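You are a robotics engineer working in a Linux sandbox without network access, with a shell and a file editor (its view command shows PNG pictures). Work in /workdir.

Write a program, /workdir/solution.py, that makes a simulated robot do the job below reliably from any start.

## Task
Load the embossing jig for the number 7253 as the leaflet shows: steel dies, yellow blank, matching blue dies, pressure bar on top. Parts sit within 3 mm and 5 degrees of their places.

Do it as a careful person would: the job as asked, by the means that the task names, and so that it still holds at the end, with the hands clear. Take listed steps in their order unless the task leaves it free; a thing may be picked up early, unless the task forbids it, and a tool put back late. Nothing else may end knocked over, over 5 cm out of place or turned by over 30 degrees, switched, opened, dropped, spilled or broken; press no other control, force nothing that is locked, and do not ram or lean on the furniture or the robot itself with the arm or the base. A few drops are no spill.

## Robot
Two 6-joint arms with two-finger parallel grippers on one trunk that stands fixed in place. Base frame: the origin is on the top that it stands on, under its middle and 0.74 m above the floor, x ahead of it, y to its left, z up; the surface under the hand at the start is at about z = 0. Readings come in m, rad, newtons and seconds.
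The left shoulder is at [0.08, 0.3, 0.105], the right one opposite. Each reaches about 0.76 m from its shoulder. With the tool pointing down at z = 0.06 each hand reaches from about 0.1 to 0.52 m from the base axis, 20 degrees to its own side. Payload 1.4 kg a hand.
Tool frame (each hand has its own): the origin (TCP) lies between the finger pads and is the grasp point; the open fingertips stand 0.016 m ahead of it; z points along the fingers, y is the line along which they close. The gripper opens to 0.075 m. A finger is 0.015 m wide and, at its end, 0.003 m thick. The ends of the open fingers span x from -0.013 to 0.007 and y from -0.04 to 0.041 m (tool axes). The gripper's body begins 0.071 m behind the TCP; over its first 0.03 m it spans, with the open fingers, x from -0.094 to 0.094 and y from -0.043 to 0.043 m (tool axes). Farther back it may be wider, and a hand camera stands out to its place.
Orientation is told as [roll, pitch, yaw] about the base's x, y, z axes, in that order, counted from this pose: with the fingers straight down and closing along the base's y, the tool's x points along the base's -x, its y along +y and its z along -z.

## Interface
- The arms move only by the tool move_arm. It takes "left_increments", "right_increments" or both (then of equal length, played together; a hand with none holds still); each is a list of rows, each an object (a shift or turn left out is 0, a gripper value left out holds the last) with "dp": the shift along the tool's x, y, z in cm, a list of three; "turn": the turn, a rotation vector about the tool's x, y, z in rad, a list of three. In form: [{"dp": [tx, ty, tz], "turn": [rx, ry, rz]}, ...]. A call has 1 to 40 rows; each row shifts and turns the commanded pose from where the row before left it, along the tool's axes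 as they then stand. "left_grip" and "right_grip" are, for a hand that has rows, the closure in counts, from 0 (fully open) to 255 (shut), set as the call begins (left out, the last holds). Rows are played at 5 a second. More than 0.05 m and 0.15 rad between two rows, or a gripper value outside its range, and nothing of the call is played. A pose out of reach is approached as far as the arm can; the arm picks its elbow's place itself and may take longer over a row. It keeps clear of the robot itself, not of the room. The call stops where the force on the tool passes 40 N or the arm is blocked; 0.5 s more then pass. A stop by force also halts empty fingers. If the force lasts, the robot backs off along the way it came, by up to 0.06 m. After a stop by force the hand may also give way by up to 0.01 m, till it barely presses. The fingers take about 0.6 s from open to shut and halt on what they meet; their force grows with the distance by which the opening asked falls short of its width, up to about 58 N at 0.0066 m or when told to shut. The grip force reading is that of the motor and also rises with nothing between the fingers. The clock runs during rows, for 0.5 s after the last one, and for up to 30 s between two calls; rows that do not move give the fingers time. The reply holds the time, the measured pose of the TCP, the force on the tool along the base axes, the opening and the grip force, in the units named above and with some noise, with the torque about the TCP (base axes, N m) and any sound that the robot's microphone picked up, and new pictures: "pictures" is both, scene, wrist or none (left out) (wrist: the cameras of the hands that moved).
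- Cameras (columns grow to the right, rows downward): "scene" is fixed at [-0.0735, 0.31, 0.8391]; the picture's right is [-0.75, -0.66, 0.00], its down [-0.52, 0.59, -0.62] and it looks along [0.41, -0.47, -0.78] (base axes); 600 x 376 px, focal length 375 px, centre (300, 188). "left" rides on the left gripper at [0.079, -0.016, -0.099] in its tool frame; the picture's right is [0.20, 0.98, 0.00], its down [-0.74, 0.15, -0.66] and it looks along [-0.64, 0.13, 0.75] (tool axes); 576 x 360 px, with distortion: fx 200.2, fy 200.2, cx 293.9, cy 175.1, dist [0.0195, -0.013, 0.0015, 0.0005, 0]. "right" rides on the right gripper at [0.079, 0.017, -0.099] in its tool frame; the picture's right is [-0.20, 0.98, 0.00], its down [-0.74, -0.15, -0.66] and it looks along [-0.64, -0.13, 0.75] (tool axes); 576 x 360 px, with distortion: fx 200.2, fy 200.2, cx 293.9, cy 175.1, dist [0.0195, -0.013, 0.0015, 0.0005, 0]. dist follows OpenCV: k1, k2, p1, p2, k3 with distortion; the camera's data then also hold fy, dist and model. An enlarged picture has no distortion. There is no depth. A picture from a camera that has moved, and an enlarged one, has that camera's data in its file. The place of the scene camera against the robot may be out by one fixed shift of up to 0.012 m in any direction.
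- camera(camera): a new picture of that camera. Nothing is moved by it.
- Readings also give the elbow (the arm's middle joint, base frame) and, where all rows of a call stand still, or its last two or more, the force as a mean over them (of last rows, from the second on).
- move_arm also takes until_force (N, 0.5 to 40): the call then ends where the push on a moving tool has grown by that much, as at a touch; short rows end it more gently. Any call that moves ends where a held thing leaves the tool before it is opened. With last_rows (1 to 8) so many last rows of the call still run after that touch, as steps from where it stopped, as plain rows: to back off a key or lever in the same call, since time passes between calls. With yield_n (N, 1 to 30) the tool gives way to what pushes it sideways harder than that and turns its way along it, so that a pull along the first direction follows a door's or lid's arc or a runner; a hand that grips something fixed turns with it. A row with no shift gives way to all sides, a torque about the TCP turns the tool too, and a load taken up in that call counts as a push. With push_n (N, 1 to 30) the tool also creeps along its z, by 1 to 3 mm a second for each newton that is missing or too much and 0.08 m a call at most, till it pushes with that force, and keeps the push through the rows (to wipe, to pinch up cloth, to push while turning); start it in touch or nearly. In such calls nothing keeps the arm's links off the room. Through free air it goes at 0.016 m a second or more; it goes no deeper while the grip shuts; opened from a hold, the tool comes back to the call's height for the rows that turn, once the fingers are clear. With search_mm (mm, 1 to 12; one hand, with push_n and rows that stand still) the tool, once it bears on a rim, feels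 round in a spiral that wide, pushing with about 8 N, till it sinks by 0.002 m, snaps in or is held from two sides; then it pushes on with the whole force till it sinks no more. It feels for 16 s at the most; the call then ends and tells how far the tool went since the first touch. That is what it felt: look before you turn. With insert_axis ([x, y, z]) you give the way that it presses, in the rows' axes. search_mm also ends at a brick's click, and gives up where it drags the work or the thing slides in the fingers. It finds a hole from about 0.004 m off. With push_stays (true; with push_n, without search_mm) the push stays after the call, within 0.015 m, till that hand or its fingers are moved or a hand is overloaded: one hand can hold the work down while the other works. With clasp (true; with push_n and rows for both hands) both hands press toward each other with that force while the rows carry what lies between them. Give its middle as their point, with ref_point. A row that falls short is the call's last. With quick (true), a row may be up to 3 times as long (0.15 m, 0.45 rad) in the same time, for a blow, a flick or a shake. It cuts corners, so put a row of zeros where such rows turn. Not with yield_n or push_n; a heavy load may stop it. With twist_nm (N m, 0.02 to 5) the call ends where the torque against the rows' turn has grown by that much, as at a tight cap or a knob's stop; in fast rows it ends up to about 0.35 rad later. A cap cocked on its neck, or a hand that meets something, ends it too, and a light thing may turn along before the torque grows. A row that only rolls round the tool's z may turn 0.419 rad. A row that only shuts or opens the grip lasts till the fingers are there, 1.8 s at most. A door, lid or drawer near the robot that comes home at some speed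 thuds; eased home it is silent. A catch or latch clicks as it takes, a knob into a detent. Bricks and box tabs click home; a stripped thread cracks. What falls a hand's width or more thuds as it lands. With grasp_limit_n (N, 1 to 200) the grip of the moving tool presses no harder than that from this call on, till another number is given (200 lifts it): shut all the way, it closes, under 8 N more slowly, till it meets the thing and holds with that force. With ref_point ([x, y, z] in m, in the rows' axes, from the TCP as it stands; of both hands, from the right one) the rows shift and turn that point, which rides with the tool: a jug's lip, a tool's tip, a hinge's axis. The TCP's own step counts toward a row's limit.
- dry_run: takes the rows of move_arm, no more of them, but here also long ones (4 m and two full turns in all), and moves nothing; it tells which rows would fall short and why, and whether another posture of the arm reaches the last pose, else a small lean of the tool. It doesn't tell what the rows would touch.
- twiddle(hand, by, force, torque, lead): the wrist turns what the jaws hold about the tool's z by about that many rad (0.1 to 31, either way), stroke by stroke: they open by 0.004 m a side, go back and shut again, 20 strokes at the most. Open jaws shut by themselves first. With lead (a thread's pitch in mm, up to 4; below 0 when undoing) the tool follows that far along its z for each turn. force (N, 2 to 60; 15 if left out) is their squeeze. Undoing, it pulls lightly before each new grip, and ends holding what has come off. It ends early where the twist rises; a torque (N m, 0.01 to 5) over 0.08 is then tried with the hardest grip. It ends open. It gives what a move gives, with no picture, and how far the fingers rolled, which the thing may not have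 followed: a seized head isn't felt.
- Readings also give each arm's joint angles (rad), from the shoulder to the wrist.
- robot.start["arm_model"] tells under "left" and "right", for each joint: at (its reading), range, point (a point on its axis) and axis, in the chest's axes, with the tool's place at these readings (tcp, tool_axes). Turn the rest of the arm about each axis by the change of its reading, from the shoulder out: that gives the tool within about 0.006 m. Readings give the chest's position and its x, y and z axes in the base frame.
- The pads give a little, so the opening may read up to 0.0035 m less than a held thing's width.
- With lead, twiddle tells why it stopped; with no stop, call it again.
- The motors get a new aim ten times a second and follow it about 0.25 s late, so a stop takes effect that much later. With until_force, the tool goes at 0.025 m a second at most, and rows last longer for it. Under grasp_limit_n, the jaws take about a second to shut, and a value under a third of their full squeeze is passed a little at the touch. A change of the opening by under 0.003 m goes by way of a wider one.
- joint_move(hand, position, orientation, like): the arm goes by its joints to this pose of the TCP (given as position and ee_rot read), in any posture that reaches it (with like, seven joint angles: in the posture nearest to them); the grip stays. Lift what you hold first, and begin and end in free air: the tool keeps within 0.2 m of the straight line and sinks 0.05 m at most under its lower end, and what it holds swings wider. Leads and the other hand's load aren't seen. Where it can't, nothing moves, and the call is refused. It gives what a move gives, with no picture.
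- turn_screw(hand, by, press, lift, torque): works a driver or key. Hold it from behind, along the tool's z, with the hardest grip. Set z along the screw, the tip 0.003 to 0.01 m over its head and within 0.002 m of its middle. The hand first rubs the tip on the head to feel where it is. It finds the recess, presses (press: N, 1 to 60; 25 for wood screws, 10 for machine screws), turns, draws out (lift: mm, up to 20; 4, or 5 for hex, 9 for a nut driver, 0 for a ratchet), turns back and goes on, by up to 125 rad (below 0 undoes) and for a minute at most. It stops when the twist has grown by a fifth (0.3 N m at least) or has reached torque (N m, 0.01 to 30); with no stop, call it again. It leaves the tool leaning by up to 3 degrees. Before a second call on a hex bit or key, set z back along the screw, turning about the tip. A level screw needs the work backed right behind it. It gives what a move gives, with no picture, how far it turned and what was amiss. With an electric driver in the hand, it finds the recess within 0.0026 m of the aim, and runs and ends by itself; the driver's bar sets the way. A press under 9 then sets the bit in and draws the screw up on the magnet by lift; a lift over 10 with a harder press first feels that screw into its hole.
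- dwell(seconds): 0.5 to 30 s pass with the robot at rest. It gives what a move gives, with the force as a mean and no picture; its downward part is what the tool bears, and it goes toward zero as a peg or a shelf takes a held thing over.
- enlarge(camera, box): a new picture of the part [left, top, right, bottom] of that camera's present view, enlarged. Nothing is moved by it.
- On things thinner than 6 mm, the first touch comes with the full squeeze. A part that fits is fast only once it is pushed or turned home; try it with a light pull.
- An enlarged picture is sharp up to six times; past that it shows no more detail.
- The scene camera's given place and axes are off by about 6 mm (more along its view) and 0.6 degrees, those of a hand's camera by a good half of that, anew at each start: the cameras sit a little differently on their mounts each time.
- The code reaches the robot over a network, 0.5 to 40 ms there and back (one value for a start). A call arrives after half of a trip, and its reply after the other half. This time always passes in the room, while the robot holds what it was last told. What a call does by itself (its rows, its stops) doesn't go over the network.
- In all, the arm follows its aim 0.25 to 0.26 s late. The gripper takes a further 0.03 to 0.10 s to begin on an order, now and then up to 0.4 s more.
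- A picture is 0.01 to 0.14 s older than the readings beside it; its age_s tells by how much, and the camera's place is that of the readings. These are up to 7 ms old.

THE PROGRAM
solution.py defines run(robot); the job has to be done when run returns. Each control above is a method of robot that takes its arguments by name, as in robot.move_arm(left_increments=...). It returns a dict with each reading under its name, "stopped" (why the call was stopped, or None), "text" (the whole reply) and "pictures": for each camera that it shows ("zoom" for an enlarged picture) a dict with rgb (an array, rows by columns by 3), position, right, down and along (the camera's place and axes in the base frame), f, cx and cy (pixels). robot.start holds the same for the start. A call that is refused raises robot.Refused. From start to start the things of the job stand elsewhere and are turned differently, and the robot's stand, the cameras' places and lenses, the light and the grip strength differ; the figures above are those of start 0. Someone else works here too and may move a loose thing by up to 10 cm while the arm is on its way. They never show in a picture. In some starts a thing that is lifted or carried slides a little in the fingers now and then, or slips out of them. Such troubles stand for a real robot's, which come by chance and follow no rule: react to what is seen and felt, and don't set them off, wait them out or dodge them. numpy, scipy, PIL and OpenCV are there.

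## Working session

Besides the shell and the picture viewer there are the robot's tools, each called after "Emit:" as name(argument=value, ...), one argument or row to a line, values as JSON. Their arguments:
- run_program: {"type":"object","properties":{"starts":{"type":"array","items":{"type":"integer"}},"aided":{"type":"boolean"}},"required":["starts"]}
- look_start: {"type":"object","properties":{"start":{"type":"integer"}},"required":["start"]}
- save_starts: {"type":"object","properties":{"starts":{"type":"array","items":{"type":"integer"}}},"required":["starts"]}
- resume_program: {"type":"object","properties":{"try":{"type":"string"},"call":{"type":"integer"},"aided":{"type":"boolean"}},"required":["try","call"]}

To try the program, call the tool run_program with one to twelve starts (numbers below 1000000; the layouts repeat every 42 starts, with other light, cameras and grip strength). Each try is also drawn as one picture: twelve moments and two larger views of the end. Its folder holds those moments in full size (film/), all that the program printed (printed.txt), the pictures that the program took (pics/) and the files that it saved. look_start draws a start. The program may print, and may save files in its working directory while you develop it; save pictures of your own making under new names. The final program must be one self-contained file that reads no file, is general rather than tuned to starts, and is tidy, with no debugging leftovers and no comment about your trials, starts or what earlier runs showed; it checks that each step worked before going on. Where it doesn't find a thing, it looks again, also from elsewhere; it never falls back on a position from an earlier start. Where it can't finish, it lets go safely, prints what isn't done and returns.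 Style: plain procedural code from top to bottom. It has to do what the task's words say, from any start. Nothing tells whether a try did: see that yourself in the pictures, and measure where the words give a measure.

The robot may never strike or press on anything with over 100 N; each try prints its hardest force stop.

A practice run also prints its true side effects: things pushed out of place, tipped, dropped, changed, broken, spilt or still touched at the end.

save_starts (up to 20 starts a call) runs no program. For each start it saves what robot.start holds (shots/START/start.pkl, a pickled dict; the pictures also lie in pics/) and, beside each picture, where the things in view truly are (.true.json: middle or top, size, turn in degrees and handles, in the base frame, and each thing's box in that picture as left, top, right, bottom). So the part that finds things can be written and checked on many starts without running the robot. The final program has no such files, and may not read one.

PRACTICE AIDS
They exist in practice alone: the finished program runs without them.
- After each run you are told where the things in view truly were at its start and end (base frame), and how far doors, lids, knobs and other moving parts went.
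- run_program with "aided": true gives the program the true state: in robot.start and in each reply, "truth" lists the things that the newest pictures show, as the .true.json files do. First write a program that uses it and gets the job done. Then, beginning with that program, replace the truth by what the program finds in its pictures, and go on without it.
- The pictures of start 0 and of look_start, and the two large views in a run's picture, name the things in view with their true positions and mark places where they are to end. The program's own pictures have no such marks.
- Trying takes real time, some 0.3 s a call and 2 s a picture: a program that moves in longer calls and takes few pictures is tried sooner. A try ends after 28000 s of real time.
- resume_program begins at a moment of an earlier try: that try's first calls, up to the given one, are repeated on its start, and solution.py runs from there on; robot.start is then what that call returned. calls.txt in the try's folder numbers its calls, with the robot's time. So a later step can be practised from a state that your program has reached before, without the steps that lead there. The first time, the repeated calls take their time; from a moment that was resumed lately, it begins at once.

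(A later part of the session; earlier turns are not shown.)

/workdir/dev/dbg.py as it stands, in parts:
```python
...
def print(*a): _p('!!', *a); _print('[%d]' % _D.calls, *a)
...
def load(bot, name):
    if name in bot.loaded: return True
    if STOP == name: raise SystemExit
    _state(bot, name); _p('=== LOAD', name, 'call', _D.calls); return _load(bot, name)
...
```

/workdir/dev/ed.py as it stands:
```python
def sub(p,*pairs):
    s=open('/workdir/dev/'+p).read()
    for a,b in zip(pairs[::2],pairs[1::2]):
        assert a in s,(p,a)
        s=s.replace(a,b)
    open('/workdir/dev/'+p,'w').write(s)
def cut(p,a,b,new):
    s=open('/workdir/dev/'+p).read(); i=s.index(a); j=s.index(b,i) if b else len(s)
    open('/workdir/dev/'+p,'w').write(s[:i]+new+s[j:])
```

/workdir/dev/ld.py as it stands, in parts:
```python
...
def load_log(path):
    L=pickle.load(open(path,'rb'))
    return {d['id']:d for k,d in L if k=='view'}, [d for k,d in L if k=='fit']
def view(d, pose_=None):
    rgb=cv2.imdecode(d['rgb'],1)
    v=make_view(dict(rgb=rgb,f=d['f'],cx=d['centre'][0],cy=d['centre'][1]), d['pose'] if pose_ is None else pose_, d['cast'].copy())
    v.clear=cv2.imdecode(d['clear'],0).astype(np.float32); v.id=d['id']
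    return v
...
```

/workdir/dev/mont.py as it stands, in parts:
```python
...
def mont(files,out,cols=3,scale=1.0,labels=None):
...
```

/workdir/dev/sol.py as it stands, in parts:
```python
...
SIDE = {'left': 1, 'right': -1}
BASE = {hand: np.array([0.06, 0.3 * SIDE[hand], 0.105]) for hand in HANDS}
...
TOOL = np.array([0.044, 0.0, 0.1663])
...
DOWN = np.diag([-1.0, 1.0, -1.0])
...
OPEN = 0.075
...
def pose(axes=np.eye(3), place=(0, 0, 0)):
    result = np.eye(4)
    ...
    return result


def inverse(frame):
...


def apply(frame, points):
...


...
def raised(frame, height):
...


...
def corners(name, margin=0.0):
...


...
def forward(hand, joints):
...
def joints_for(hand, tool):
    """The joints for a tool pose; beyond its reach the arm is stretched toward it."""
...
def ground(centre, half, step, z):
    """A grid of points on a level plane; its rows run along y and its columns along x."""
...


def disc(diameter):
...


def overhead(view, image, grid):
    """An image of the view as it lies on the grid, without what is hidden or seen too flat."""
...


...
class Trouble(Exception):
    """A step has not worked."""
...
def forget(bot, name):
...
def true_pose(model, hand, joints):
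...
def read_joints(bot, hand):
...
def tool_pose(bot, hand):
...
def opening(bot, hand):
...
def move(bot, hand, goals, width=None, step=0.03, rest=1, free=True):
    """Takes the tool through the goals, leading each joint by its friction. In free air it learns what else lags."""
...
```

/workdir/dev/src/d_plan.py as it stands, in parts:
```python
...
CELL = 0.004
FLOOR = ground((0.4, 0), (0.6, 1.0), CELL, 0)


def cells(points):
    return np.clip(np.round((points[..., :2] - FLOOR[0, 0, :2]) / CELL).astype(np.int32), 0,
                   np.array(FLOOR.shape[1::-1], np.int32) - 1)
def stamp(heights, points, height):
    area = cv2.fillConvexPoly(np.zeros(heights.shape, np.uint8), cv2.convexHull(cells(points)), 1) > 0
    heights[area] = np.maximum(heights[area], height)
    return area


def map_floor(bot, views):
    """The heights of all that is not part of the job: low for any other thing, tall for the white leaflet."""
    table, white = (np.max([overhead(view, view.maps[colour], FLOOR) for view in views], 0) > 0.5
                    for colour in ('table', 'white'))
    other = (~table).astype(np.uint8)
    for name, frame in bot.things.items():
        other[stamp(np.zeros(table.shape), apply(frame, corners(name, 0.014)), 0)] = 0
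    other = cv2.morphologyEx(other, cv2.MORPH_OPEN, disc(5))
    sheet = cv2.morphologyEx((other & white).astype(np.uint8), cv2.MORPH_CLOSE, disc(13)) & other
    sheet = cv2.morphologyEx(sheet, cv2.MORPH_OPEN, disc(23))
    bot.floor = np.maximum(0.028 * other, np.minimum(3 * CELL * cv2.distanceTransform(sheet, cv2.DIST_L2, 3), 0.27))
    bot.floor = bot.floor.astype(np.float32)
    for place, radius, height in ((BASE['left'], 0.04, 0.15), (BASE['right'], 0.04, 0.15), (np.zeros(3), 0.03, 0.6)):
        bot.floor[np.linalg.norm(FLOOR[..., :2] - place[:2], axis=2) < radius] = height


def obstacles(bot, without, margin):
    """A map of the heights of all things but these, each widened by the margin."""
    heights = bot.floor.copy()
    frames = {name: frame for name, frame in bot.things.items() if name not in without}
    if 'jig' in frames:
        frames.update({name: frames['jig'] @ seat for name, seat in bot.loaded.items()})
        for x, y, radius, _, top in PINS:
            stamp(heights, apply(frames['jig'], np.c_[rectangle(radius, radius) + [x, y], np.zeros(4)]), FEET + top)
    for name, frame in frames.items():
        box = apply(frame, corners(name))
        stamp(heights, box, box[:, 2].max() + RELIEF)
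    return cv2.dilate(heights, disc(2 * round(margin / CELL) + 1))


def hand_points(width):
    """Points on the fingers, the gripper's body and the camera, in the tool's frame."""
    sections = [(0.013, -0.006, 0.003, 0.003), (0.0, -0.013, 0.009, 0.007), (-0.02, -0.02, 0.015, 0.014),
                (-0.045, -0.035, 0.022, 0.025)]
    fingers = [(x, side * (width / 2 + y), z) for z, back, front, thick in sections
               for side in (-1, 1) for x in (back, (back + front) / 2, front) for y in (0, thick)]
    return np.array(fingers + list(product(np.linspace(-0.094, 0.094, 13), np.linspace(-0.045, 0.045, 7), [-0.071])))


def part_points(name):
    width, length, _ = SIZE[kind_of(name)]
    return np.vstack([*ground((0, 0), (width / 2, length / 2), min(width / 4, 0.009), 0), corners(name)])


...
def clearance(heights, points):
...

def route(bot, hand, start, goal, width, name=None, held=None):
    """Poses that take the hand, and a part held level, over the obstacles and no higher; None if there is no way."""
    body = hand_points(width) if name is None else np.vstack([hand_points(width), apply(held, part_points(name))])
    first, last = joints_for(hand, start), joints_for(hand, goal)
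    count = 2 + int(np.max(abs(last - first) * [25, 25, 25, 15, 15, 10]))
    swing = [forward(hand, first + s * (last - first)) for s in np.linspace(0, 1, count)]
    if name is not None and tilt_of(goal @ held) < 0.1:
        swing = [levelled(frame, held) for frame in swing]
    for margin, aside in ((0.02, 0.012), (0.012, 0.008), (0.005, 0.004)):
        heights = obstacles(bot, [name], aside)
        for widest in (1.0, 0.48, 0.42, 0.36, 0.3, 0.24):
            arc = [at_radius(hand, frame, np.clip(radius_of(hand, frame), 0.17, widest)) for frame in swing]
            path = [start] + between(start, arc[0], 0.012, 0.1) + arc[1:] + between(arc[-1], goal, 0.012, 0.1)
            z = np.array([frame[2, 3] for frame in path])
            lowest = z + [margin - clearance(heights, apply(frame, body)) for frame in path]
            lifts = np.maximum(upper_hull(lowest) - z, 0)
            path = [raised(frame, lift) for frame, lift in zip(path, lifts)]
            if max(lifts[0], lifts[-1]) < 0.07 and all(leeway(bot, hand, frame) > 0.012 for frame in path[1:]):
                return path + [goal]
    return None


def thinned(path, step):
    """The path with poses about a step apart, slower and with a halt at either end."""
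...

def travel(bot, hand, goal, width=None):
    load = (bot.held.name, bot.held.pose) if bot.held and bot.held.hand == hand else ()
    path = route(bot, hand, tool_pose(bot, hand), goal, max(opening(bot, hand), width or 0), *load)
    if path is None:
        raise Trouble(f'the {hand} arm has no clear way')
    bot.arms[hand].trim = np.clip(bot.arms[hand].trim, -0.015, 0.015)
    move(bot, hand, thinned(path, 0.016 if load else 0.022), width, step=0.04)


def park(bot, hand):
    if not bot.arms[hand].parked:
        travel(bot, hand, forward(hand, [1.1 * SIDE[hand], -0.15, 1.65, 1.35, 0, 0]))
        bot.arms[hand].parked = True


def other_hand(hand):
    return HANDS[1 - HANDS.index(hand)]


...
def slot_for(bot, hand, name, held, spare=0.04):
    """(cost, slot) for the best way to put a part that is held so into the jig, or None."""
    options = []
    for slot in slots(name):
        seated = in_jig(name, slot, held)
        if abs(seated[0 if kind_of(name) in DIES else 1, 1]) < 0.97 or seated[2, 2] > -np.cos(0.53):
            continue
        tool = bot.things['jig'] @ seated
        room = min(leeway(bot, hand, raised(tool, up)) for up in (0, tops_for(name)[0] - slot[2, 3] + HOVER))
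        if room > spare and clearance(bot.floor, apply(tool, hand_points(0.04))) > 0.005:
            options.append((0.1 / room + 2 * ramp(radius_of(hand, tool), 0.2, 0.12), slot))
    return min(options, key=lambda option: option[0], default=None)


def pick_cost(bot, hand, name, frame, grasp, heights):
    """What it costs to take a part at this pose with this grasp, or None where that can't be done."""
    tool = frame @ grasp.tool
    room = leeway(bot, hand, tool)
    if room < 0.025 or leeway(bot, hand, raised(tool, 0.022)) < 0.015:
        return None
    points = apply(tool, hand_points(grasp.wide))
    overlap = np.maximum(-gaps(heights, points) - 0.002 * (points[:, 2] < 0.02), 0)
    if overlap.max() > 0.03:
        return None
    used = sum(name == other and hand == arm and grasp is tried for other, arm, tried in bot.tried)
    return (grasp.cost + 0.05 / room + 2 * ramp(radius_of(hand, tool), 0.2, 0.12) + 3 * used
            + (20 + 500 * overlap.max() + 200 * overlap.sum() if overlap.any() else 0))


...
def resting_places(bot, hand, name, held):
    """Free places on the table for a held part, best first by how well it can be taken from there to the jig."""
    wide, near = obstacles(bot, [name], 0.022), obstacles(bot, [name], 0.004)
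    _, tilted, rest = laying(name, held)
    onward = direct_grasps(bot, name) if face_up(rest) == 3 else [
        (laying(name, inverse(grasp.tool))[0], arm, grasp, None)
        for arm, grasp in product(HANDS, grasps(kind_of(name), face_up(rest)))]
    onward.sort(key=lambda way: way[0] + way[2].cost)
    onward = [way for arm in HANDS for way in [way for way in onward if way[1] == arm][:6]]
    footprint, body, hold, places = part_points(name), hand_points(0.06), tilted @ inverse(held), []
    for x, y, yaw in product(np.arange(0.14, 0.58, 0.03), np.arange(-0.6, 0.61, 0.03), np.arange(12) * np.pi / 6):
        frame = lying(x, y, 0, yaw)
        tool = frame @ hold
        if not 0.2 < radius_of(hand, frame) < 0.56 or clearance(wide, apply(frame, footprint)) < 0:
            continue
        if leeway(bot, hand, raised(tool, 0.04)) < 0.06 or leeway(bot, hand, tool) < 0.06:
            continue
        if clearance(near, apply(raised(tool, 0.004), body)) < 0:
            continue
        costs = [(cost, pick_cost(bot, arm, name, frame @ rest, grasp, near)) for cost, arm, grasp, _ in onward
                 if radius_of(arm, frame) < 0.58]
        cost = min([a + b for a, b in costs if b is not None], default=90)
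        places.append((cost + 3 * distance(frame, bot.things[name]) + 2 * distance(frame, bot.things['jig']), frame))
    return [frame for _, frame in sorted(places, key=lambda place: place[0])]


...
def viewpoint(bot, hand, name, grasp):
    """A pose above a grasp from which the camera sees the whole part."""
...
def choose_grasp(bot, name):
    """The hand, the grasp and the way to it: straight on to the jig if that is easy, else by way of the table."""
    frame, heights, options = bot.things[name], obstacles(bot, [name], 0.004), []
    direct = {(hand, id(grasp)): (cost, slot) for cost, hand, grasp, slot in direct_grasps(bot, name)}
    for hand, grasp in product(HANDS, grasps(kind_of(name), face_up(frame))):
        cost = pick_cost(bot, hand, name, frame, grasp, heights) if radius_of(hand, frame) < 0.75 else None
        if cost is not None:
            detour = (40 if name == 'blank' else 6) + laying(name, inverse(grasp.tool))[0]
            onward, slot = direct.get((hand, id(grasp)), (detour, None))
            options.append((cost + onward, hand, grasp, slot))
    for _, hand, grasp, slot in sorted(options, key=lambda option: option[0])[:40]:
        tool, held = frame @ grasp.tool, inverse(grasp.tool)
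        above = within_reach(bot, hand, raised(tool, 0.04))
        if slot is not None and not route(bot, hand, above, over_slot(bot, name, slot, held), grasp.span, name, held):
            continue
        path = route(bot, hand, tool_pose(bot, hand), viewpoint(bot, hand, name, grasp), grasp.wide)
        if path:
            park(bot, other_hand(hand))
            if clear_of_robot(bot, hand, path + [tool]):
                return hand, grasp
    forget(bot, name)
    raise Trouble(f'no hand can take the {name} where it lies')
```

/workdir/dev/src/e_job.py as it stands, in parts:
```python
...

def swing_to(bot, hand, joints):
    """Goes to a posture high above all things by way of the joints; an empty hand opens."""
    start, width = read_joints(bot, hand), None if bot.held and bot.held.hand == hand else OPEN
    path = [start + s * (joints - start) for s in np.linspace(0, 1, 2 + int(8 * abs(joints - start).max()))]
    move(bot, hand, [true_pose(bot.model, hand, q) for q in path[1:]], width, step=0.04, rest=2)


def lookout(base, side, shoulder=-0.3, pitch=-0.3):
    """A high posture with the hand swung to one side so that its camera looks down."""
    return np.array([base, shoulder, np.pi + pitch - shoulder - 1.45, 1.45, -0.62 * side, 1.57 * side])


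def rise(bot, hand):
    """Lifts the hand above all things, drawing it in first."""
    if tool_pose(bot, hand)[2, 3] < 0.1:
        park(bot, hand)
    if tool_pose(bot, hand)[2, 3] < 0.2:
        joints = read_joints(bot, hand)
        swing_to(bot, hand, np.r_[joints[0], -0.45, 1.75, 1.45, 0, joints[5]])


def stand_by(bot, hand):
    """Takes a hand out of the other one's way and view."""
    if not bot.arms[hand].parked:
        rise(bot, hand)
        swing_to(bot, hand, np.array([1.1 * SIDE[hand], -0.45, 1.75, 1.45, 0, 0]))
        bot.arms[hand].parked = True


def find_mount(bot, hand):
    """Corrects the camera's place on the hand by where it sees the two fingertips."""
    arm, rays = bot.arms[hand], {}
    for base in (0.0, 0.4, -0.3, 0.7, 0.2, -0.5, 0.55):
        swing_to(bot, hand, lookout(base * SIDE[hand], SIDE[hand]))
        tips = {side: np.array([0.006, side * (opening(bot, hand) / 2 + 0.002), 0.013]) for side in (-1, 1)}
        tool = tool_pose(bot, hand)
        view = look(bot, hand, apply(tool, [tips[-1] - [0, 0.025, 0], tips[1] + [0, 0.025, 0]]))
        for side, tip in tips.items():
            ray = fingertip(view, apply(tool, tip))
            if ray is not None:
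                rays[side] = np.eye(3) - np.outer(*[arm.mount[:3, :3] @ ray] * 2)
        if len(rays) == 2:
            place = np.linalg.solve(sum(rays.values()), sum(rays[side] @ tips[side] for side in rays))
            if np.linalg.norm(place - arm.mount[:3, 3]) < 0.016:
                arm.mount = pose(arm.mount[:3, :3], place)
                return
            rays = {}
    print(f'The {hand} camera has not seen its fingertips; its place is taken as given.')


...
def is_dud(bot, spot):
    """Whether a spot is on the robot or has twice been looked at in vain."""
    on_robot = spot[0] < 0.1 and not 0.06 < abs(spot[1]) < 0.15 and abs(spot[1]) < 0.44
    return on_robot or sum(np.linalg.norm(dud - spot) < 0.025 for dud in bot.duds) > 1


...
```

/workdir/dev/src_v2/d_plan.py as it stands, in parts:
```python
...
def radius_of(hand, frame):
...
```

View /workdir/dev/o1.png

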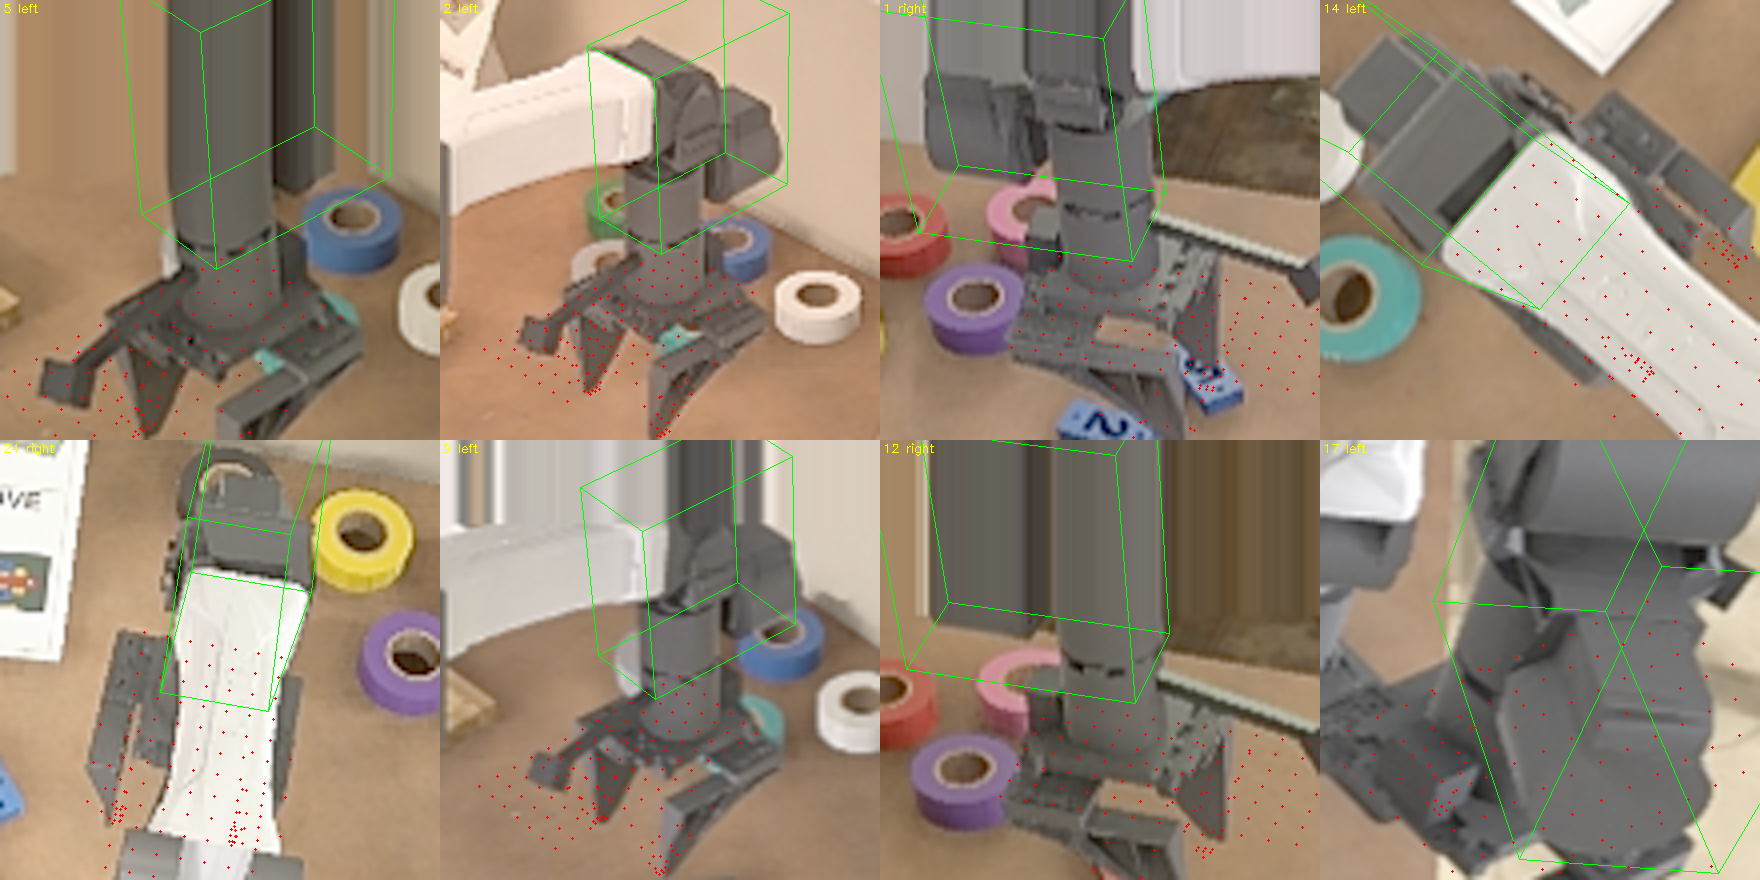

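```bash
cd /workdir/dev; cp -r src src_v4; python - <<'EOF'
from ed import *
cut('src/d_plan.py','def map_floor','def obstacles','''def map_floor(bot, views):
    """The heights of all that is not part of the job: low things, the white leaflet, the wall behind the table."""
    table, white = (np.max([cv2.morphologyEx(np.uint8(overhead(view, view.maps[colour], FLOOR) > 0.5),
                                             cv2.MORPH_OPEN, disc(least)) for view in views], 0)
                    for colour, least in (('table', 7), ('white', 1)))
    for name, frame in bot.things.items():
        stamp(table, apply(frame, corners(name, 0.014)), 1)
    other = cv2.morphologyEx(1 - table, cv2.MORPH_OPEN, disc(5))
    sheet = cv2.morphologyEx(other & white, cv2.MORPH_CLOSE, disc(13)) & other
    depth = CELL * cv2.distanceTransform(cv2.morphologyEx(sheet, cv2.MORPH_OPEN, disc(23)), cv2.DIST_L2, 3)
    bot.floor = np.float32(np.maximum(0.028 * other, np.minimum(3 * depth, 0.27)))
    labels = cv2.connectedComponents(table)[1]
    top = np.zeros(table.shape)
    stamp(top, FLOOR[labels == 1 + np.bincount(labels.ravel())[1:].argmax()], 1)
    bot.floor[np.maximum.accumulate(top, axis=1) > top] = 1
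    for place, radius, height in ((BASE['left'], 0.04, 0.15), (BASE['right'], 0.04, 0.15), (np.zeros(3), 0.03, 0.6)):
        bot.floor[np.linalg.norm(FLOOR[..., :2] - place[:2], axis=2) < radius] = height


''')
sub('src/d_plan.py','''    heights[area] = np.maximum(heights[area], height)
    return area
''','''    heights[area] = np.maximum(heights[area], height)
''')
cut('src/d_plan.py','def hand_points','def part_points','''def hand_points(hand, tool, width):
    """Points on the fingers, the gripper's body, the camera and the motor that stands out from the wrist."""
    sections = [(0.013, -0.006, 0.003, 0.003), (0.0, -0.013, 0.009, 0.007), (-0.02, -0.02, 0.015, 0.014),
                (-0.045, -0.035, 0.022, 0.025)]
    fingers = [(x, side * (width / 2 + y), z) for z, back, front, thick in sections
               for side in (-1, 1) for x in (back, (back + front) / 2, front) for y in (0, thick)]
    wrist = forward(hand, joints_for(hand, tool) * [1, 1, 1, 1, 0, 0])
    return np.vstack([apply(tool, fingers), apply(tool, GRIPPER), apply(wrist, WRIST_MOTOR - TOOL)])


''')
sub('src/d_plan.py','''FLOOR = ground((0.4, 0), (0.6, 1.0), CELL, 0)
''','''FLOOR = ground((0.4, 0), (0.6, 1.0), CELL, 0)
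GRIPPER = np.array([*product(np.linspace(-0.094, 0.03, 9), np.linspace(-0.045, 0.045, 7), [-0.071]),
                    *product((0.048, 0.064, 0.08, 0.096), np.linspace(-0.034, 0.034, 5), [-0.083])])
WRIST_MOTOR = np.array([*product((-0.1, -0.065), (-0.03, 0, 0.03), (-0.03, 0.03))])
''',
'''    body = hand_points(width) if name is None else np.vstack([hand_points(width), apply(held, part_points(name))])
''','''    load = np.zeros((0, 3)) if name is None else apply(held, part_points(name))
''',
'''(1.0, 0.48, 0.42, 0.36, 0.3, 0.24)''','''(1.0, 0.48, 0.42, 0.36, 0.3, 0.24, 0.18)''',
'''            lowest = z + [margin - clearance(heights, apply(frame, body)) for frame in path]
''','''            lowest = z + margin - [clearance(heights, np.vstack([hand_points(hand, frame, width), apply(frame, load)]))
                                   for frame in path]
''',
'''forward(hand, [1.1 * SIDE[hand], -0.15, 1.65, 1.35, 0, 0])''','''forward(hand, drawn_in(1.1 * SIDE[hand]))''',
'''def park(bot, hand):''','''def drawn_in(base, roll=0.0):
    """A high posture close to the arm's base."""
    return np.array([base, -0.45, 1.75, 1.45, 0, roll])


def park(bot, hand):''',
'''apply(tool, hand_points(0.04))''','''hand_points(hand, tool, 0.04)''',
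'''apply(tool, hand_points(grasp.wide))''','''hand_points(hand, tool, grasp.wide)''',
'''    footprint, body, hold, places = part_points(name), hand_points(0.06), tilted @ inverse(held), []''','''    footprint, hold, places = part_points(name), tilted @ inverse(held), []''',
'''apply(raised(tool, 0.004), body)''','''hand_points(hand, raised(tool, 0.004), 0.06)''')
sub('src/e_job.py','''        joints = read_joints(bot, hand)
        swing_to(bot, hand, np.r_[joints[0], -0.45, 1.75, 1.45, 0, joints[5]])''','''        swing_to(bot, hand, drawn_in(*read_joints(bot, hand)[[0, 5]]))''',
'''np.array([1.1 * SIDE[hand], -0.45, 1.75, 1.45, 0, 0])''','''drawn_in(1.1 * SIDE[hand])''',
'''    on_robot = spot[0] < 0.1 and not 0.06 < abs(spot[1]) < 0.15 and abs(spot[1]) < 0.44
''','''    on_robot = np.linalg.norm(spot) < 0.06 or (spot[0] < 0.1 and 0.17 < abs(spot[1]) < 0.43)
''')
EOF
./build.sh dbg.py opt.py; cat > z5.py <<'EOF'
from ld import *
from mont import mont
import glob,os
ims=[];lab=[]
for r in sorted(glob.glob('../runs/02[01]_start*')):
    s=r.split('start')[1]
    if '020' in r and os.path.exists(f'../runs/021_start{s}'): continue
    d,n=pickle.load(open(r+'/state_steel7.pkl','rb')); bot=SimpleNamespace(**d)
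    V,F=load_log(r+'/log.pkl')
    calib=[int(l[1:4]) for l in open(r+'/dbg.txt') if 'calib' in l][-1]
    vs=[view(d) for d in V.values() if calib<d['id']<=n and d['camera']!='scene' and abs(d['f']/bot.lenses[d['camera']].f*576/cv2.imdecode(d['clear'],0).shape[1]-1)<0.01]
    map_floor(bot,vs); h=obstacles(bot,[],0)
    im=cv2.cvtColor(np.clip(np.sqrt(h)*400,0,255).astype(np.uint8).T[::-1,::-1],cv2.COLOR_GRAY2BGR); im[(h>0.9).T[::-1,::-1]]=(0,0,200)
    ims.append(im); lab.append(f'{r[8:]} {len(vs)}')
    wall=FLOOR[h>0.9][:,:2]; print(r[8:],[round(np.linalg.norm(wall-b[:2],axis=1).min(),3) for b in BASE.values()])
    d=dict(vars(bot)); pickle.dump((d,n),open(f'st_{s}.pkl','wb'))
mont(ims,'o1.png',4,0.85,lab)
EOF
python z5.py
```

```text
Traceback (most recent call last):
  File "/workdir/dev/z5.py", line 12, in <module>
    map_floor(bot,vs); h=obstacles(bot,[],0)
    ~~~~~~~~~^^^^^^^^
  File "/workdir/dev/sol.py", line 865, in map_floor
    table, white = (np.max([cv2.morphologyEx(np.uint8(overhead(view, view.maps[colour], FLOOR) > 0.5),
    ^^^^^^^^^^^^
  File "/workdir/dev/sol.py", line 865, in <genexpr>
    table, white = (np.max([cv2.morphologyEx(np.uint8(overhead(view, view.maps[colour], FLOOR) > 0.5),
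                    ~~~~~~^^^^^^^^^^^^^^^^^^^^^^^^^^^^^^^^^^^^^^^^^^^^^^^^^^^^^^^^^^^^^^^^^^^^^^^^^^^^
ValueError: zero-size array to reduction operation maximum which has no identity
```

View /workdir/dev/o1.png

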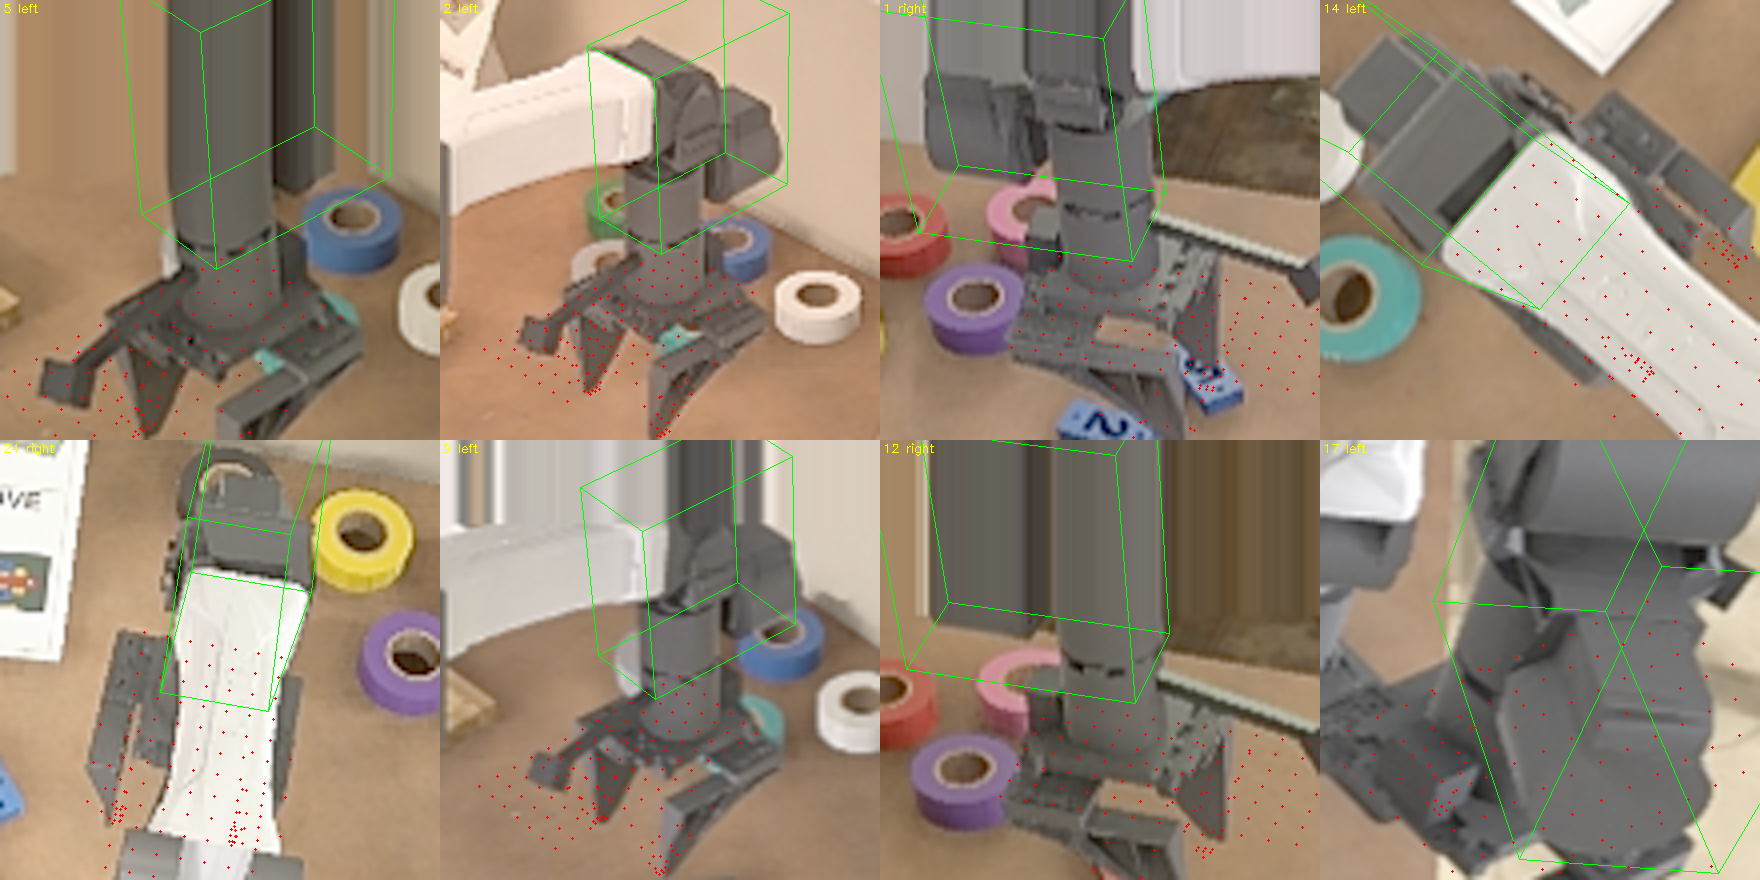

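```bash
cd /workdir/dev; python - <<'EOF'
from ed import *
sub('z5.py',"abs(d['f']/bot.lenses[d['camera']].f*576/cv2.imdecode(d['clear'],0).shape[1]-1)<0.01","d['f']/cv2.imdecode(d['clear'],0).shape[1]<1.001*min(e['f'] for e in V.values() if e['camera']==d['camera'])/cv2.imdecode(d['clear'],0).shape[1]")
EOF
python z5.py 2>&1 | tail -16
```

```text
020_start0 [np.float64(0.76), np.float64(0.76)]
020_start1 [np.float64(0.76), np.float64(0.756)]
020_start2 [np.float64(0.867), np.float64(0.787)]
020_start3 [np.float64(0.696), np.float64(0.688)]
021_start10 [np.float64(0.786), np.float64(0.352)]
021_start11 [np.float64(0.781), np.float64(0.345)]
021_start15 [np.float64(0.736), np.float64(0.744)]
021_start16 [np.float64(0.348), np.float64(0.775)]
021_start17 [np.float64(0.772), np.float64(0.345)]
021_start20 [np.float64(0.76), np.float64(0.764)]
021_start21 [np.float64(0.781), np.float64(0.354)]
021_start4 [np.float64(0.736), np.float64(0.744)]
021_start5 [np.float64(0.76), np.float64(0.768)]
021_start7 [np.float64(0.752), np.float64(0.744)]
```

View /workdir/dev/o1.png

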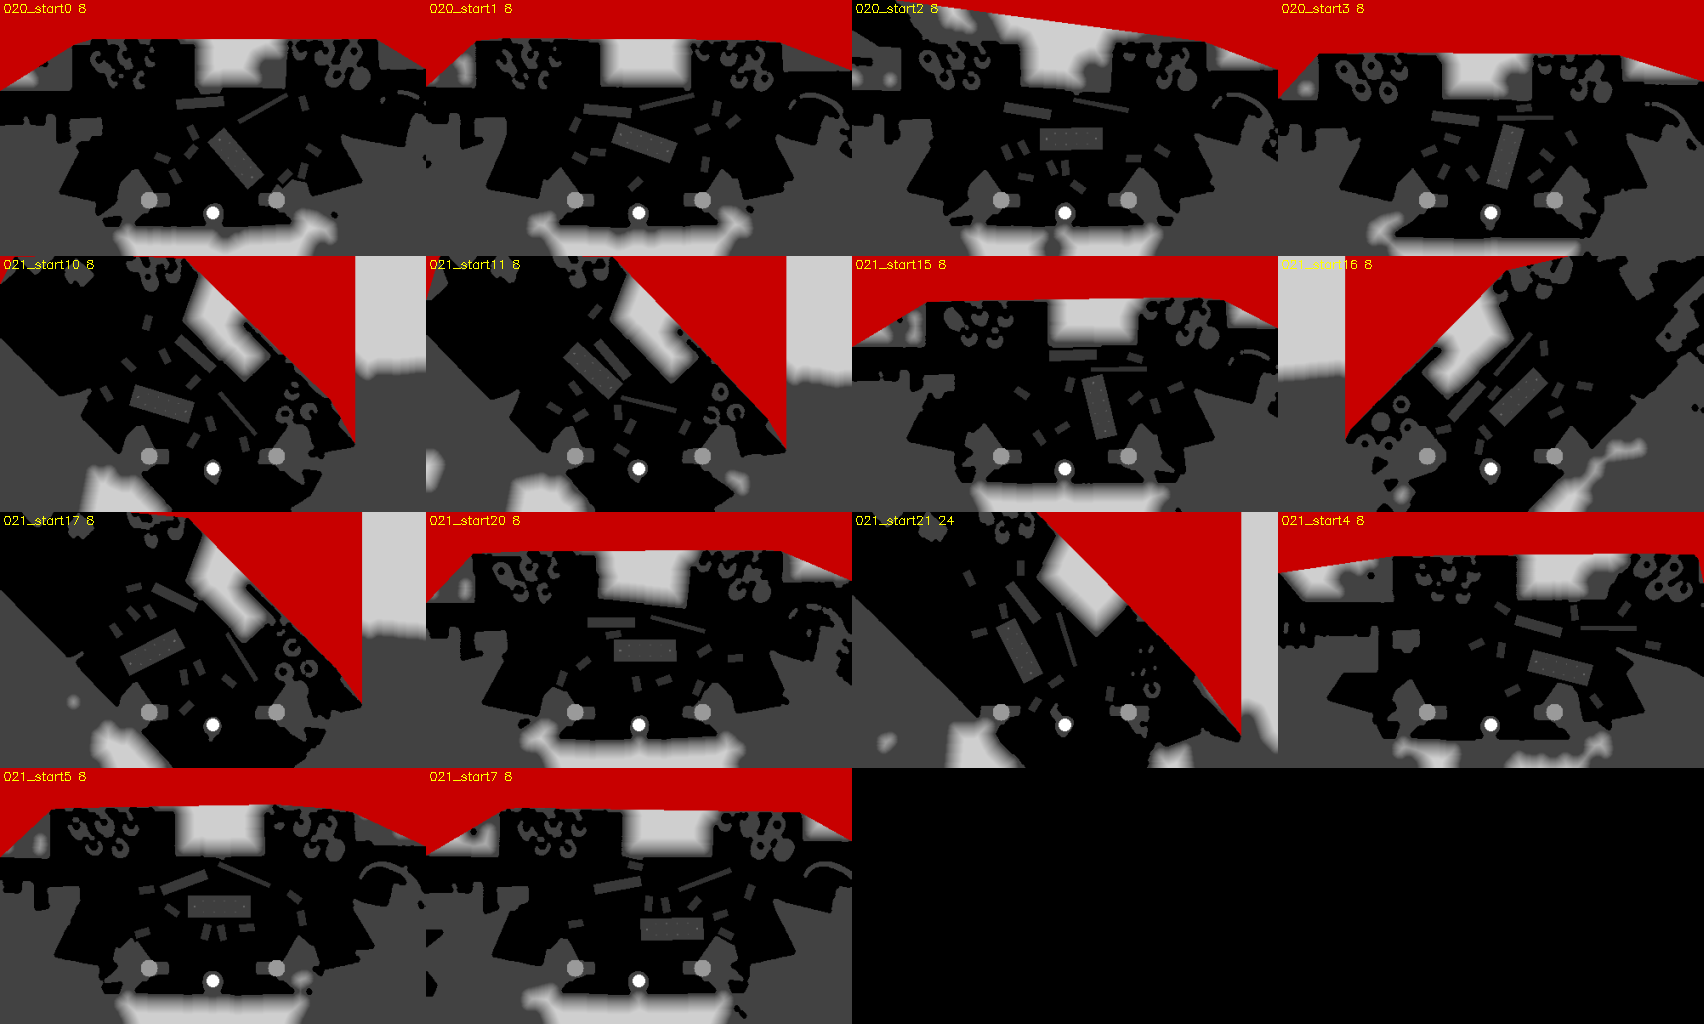

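```bash
cd /workdir/dev; python - <<'EOF'
from ed import *
sub('src/d_plan.py','''    sheet = cv2.morphologyEx(other & white, cv2.MORPH_CLOSE, disc(13)) & other
    depth = CELL * cv2.distanceTransform(cv2.morphologyEx(sheet, cv2.MORPH_OPEN, disc(23)), cv2.DIST_L2, 3)
''','''    sheet = cv2.morphologyEx(other & white, cv2.MORPH_CLOSE, disc(13)) & other & (FLOOR[..., 0] > 0.2)
    sheet = cv2.dilate(cv2.morphologyEx(sheet, cv2.MORPH_OPEN, disc(23)), disc(61)) & other
    depth = CELL * cv2.distanceTransform(cv2.morphologyEx(sheet, cv2.MORPH_OPEN, disc(15)), cv2.DIST_L2, 3)
''',
'(1.0, 0.48, 0.42, 0.36, 0.3, 0.24, 0.18)','(1.0, 0.48, 0.42, 0.36, 0.3, 0.24)',
'''    first, last = joints_for(hand, start), joints_for(hand, goal)
    count = 2 + int(np.max(abs(last - first) * [25, 25, 25, 15, 15, 10]))
    swing = [forward(hand, first + s * (last - first)) for s in np.linspace(0, 1, count)]
''','''    swing = by_joints(hand, joints_for(hand, start), joints_for(hand, goal))
''',
'''def route(bot''','''def by_joints(hand, first, last):
    count = 2 + int(np.max(abs(last - first) * [25, 25, 25, 15, 15, 10]))
    return [forward(hand, first + s * (last - first)) for s in np.linspace(0, 1, count)]


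def route(bot''',
'''        path = route(bot, hand, tool_pose(bot, hand), viewpoint(bot, hand, name, grasp), grasp.wide)
''','''        path = way_to(bot, hand, viewpoint(bot, hand, name, grasp), grasp.wide)
''',
'''    forget(bot, name)
    raise Trouble(f'no hand can take the {name} where it lies')
''','''    return None
''',
'''"""The hand, the grasp and the way to it: straight on to the jig if that is easy, else by way of the table."""''',
'''"""(hand, grasp) to take a part straight on to the jig if that is easy, else by way of the table; or None."""''')
cut('src/d_plan.py','def travel','def other_hand','''def drawn_in(base, roll=0.0):
    """A high posture close to the arm's base."""
    return np.array([base, -0.45, 1.75, 1.45, 0, roll])


def way_to(bot, hand, goal, width):
    """The route from where the hand is, with what it holds. A parked arm turns toward the goal before it reaches out."""
    load = (bot.held.name, bot.held.pose) if bot.held and bot.held.hand == hand else ()
    lead = [tool_pose(bot, hand)]
    if bot.arms[hand].parked:
        lead = by_joints(hand, joints_for(hand, lead[0]), drawn_in(joints_for(hand, goal)[0]))
    path = route(bot, hand, lead[-1], goal, max(opening(bot, hand), width or 0), *load)
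    return path and lead[:-1] + path


def travel(bot, hand, goal, width=None):
    path = way_to(bot, hand, goal, width)
    if path is None:
        raise Trouble(f'the {hand} arm has no clear way')
    bot.arms[hand].trim = np.clip(bot.arms[hand].trim, -0.015, 0.015)
    move(bot, hand, thinned(path, 0.016 if bot.held else 0.022), width, step=0.04)


def swing_to(bot, hand, joints):
    """Goes to a posture high above all things by way of the joints; an empty hand opens."""
    start, width = read_joints(bot, hand), None if bot.held and bot.held.hand == hand else OPEN
    path = [start + s * (joints - start) for s in np.linspace(0, 1, 2 + int(8 * abs(joints - start).max()))]
    move(bot, hand, [true_pose(bot.model, hand, q) for q in path[1:]], width, step=0.04, rest=2)


def rise(bot, hand):
    """Draws the hand in and lifts it above all things."""
    if tool_pose(bot, hand)[2, 3] < 0.2:
        travel(bot, hand, forward(hand, drawn_in(*read_joints(bot, hand)[[0, 5]])))


def park(bot, hand):
    """Takes a hand out of the other one's way and view."""
    if not bot.arms[hand].parked:
        rise(bot, hand)
        swing_to(bot, hand, drawn_in(1.1 * SIDE[hand]))
        bot.arms[hand].parked = True


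''')
cut('src/e_job.py','def swing_to','def lookout','')
cut('src/e_job.py','def rise','def find_mount','')
sub('src/e_job.py','stand_by(','park(')
EOF
./build.sh dbg.py opt.py; python - <<'EOF'
from ld import *
def ext(q,hand='right'):
    T=forward(hand,q); P=hand_points(hand,T,0.075); r=np.linalg.norm(P[:,:2]-BASE[hand][:2],axis=1)
    return 'fingers %.3f body %.3f nose %.3f low %.3f tcp r %.3f z %.3f'%(r[:48].max(),r[48:-12].max(),r[-12:].max(),P[:,2].min(),radius_of(hand,T),T[2,3])
for sh in (-0.3,-0.38):
  for p in (-0.3,-0.5,-0.6): print(sh,p,ext(lookout(0,1,sh,p)))
print(ext(drawn_in(0)))
print(ext(joints_for('right',pose(DOWN,[0.32,-0.3,0.125]))))
for sh in (-0.45,0,0.15):
    for p in (-0.25,-0.65):
        q=lookout(0,1,sh,p); print(sh,p,ext(q))
EOF
```

```text
-0.3 -0.3 fingers 0.303 body 0.276 nose 0.300 low 0.259 tcp r 0.263 z 0.284
-0.3 -0.5 fingers 0.310 body 0.274 nose 0.287 low 0.311 tcp r 0.270 z 0.342
-0.3 -0.6 fingers 0.309 body 0.271 nose 0.275 low 0.337 tcp r 0.270 z 0.372
-0.38 -0.3 fingers 0.286 body 0.260 nose 0.280 low 0.252 tcp r 0.246 z 0.277
-0.38 -0.5 fingers 0.292 body 0.254 nose 0.267 low 0.304 tcp r 0.253 z 0.335
-0.38 -0.6 fingers 0.291 body 0.251 nose 0.255 low 0.330 tcp r 0.253 z 0.365
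fingers 0.201 body 0.240 nose 0.259 low 0.214 tcp r 0.176 z 0.227
fingers 0.302 body 0.357 nose 0.405 low 0.112 tcp r 0.260 z 0.125
-0.45 -0.25 fingers 0.268 body 0.249 nose 0.265 low 0.232 tcp r 0.228 z 0.256
-0.45 -0.65 fingers 0.275 body 0.232 nose 0.231 low 0.336 tcp r 0.238 z 0.372
0 -0.25 fingers 0.371 body 0.346 nose 0.379 low 0.258 tcp r 0.329 z 0.282
0 -0.65 fingers 0.378 body 0.347 nose 0.345 low 0.362 tcp r 0.339 z 0.398
0.15 -0.25 fingers 0.408 body 0.383 nose 0.418 low 0.255 tcp r 0.365 z 0.279
0.15 -0.65 fingers 0.415 body 0.386 nose 0.384 low 0.359 tcp r 0.376 z 0.395
```

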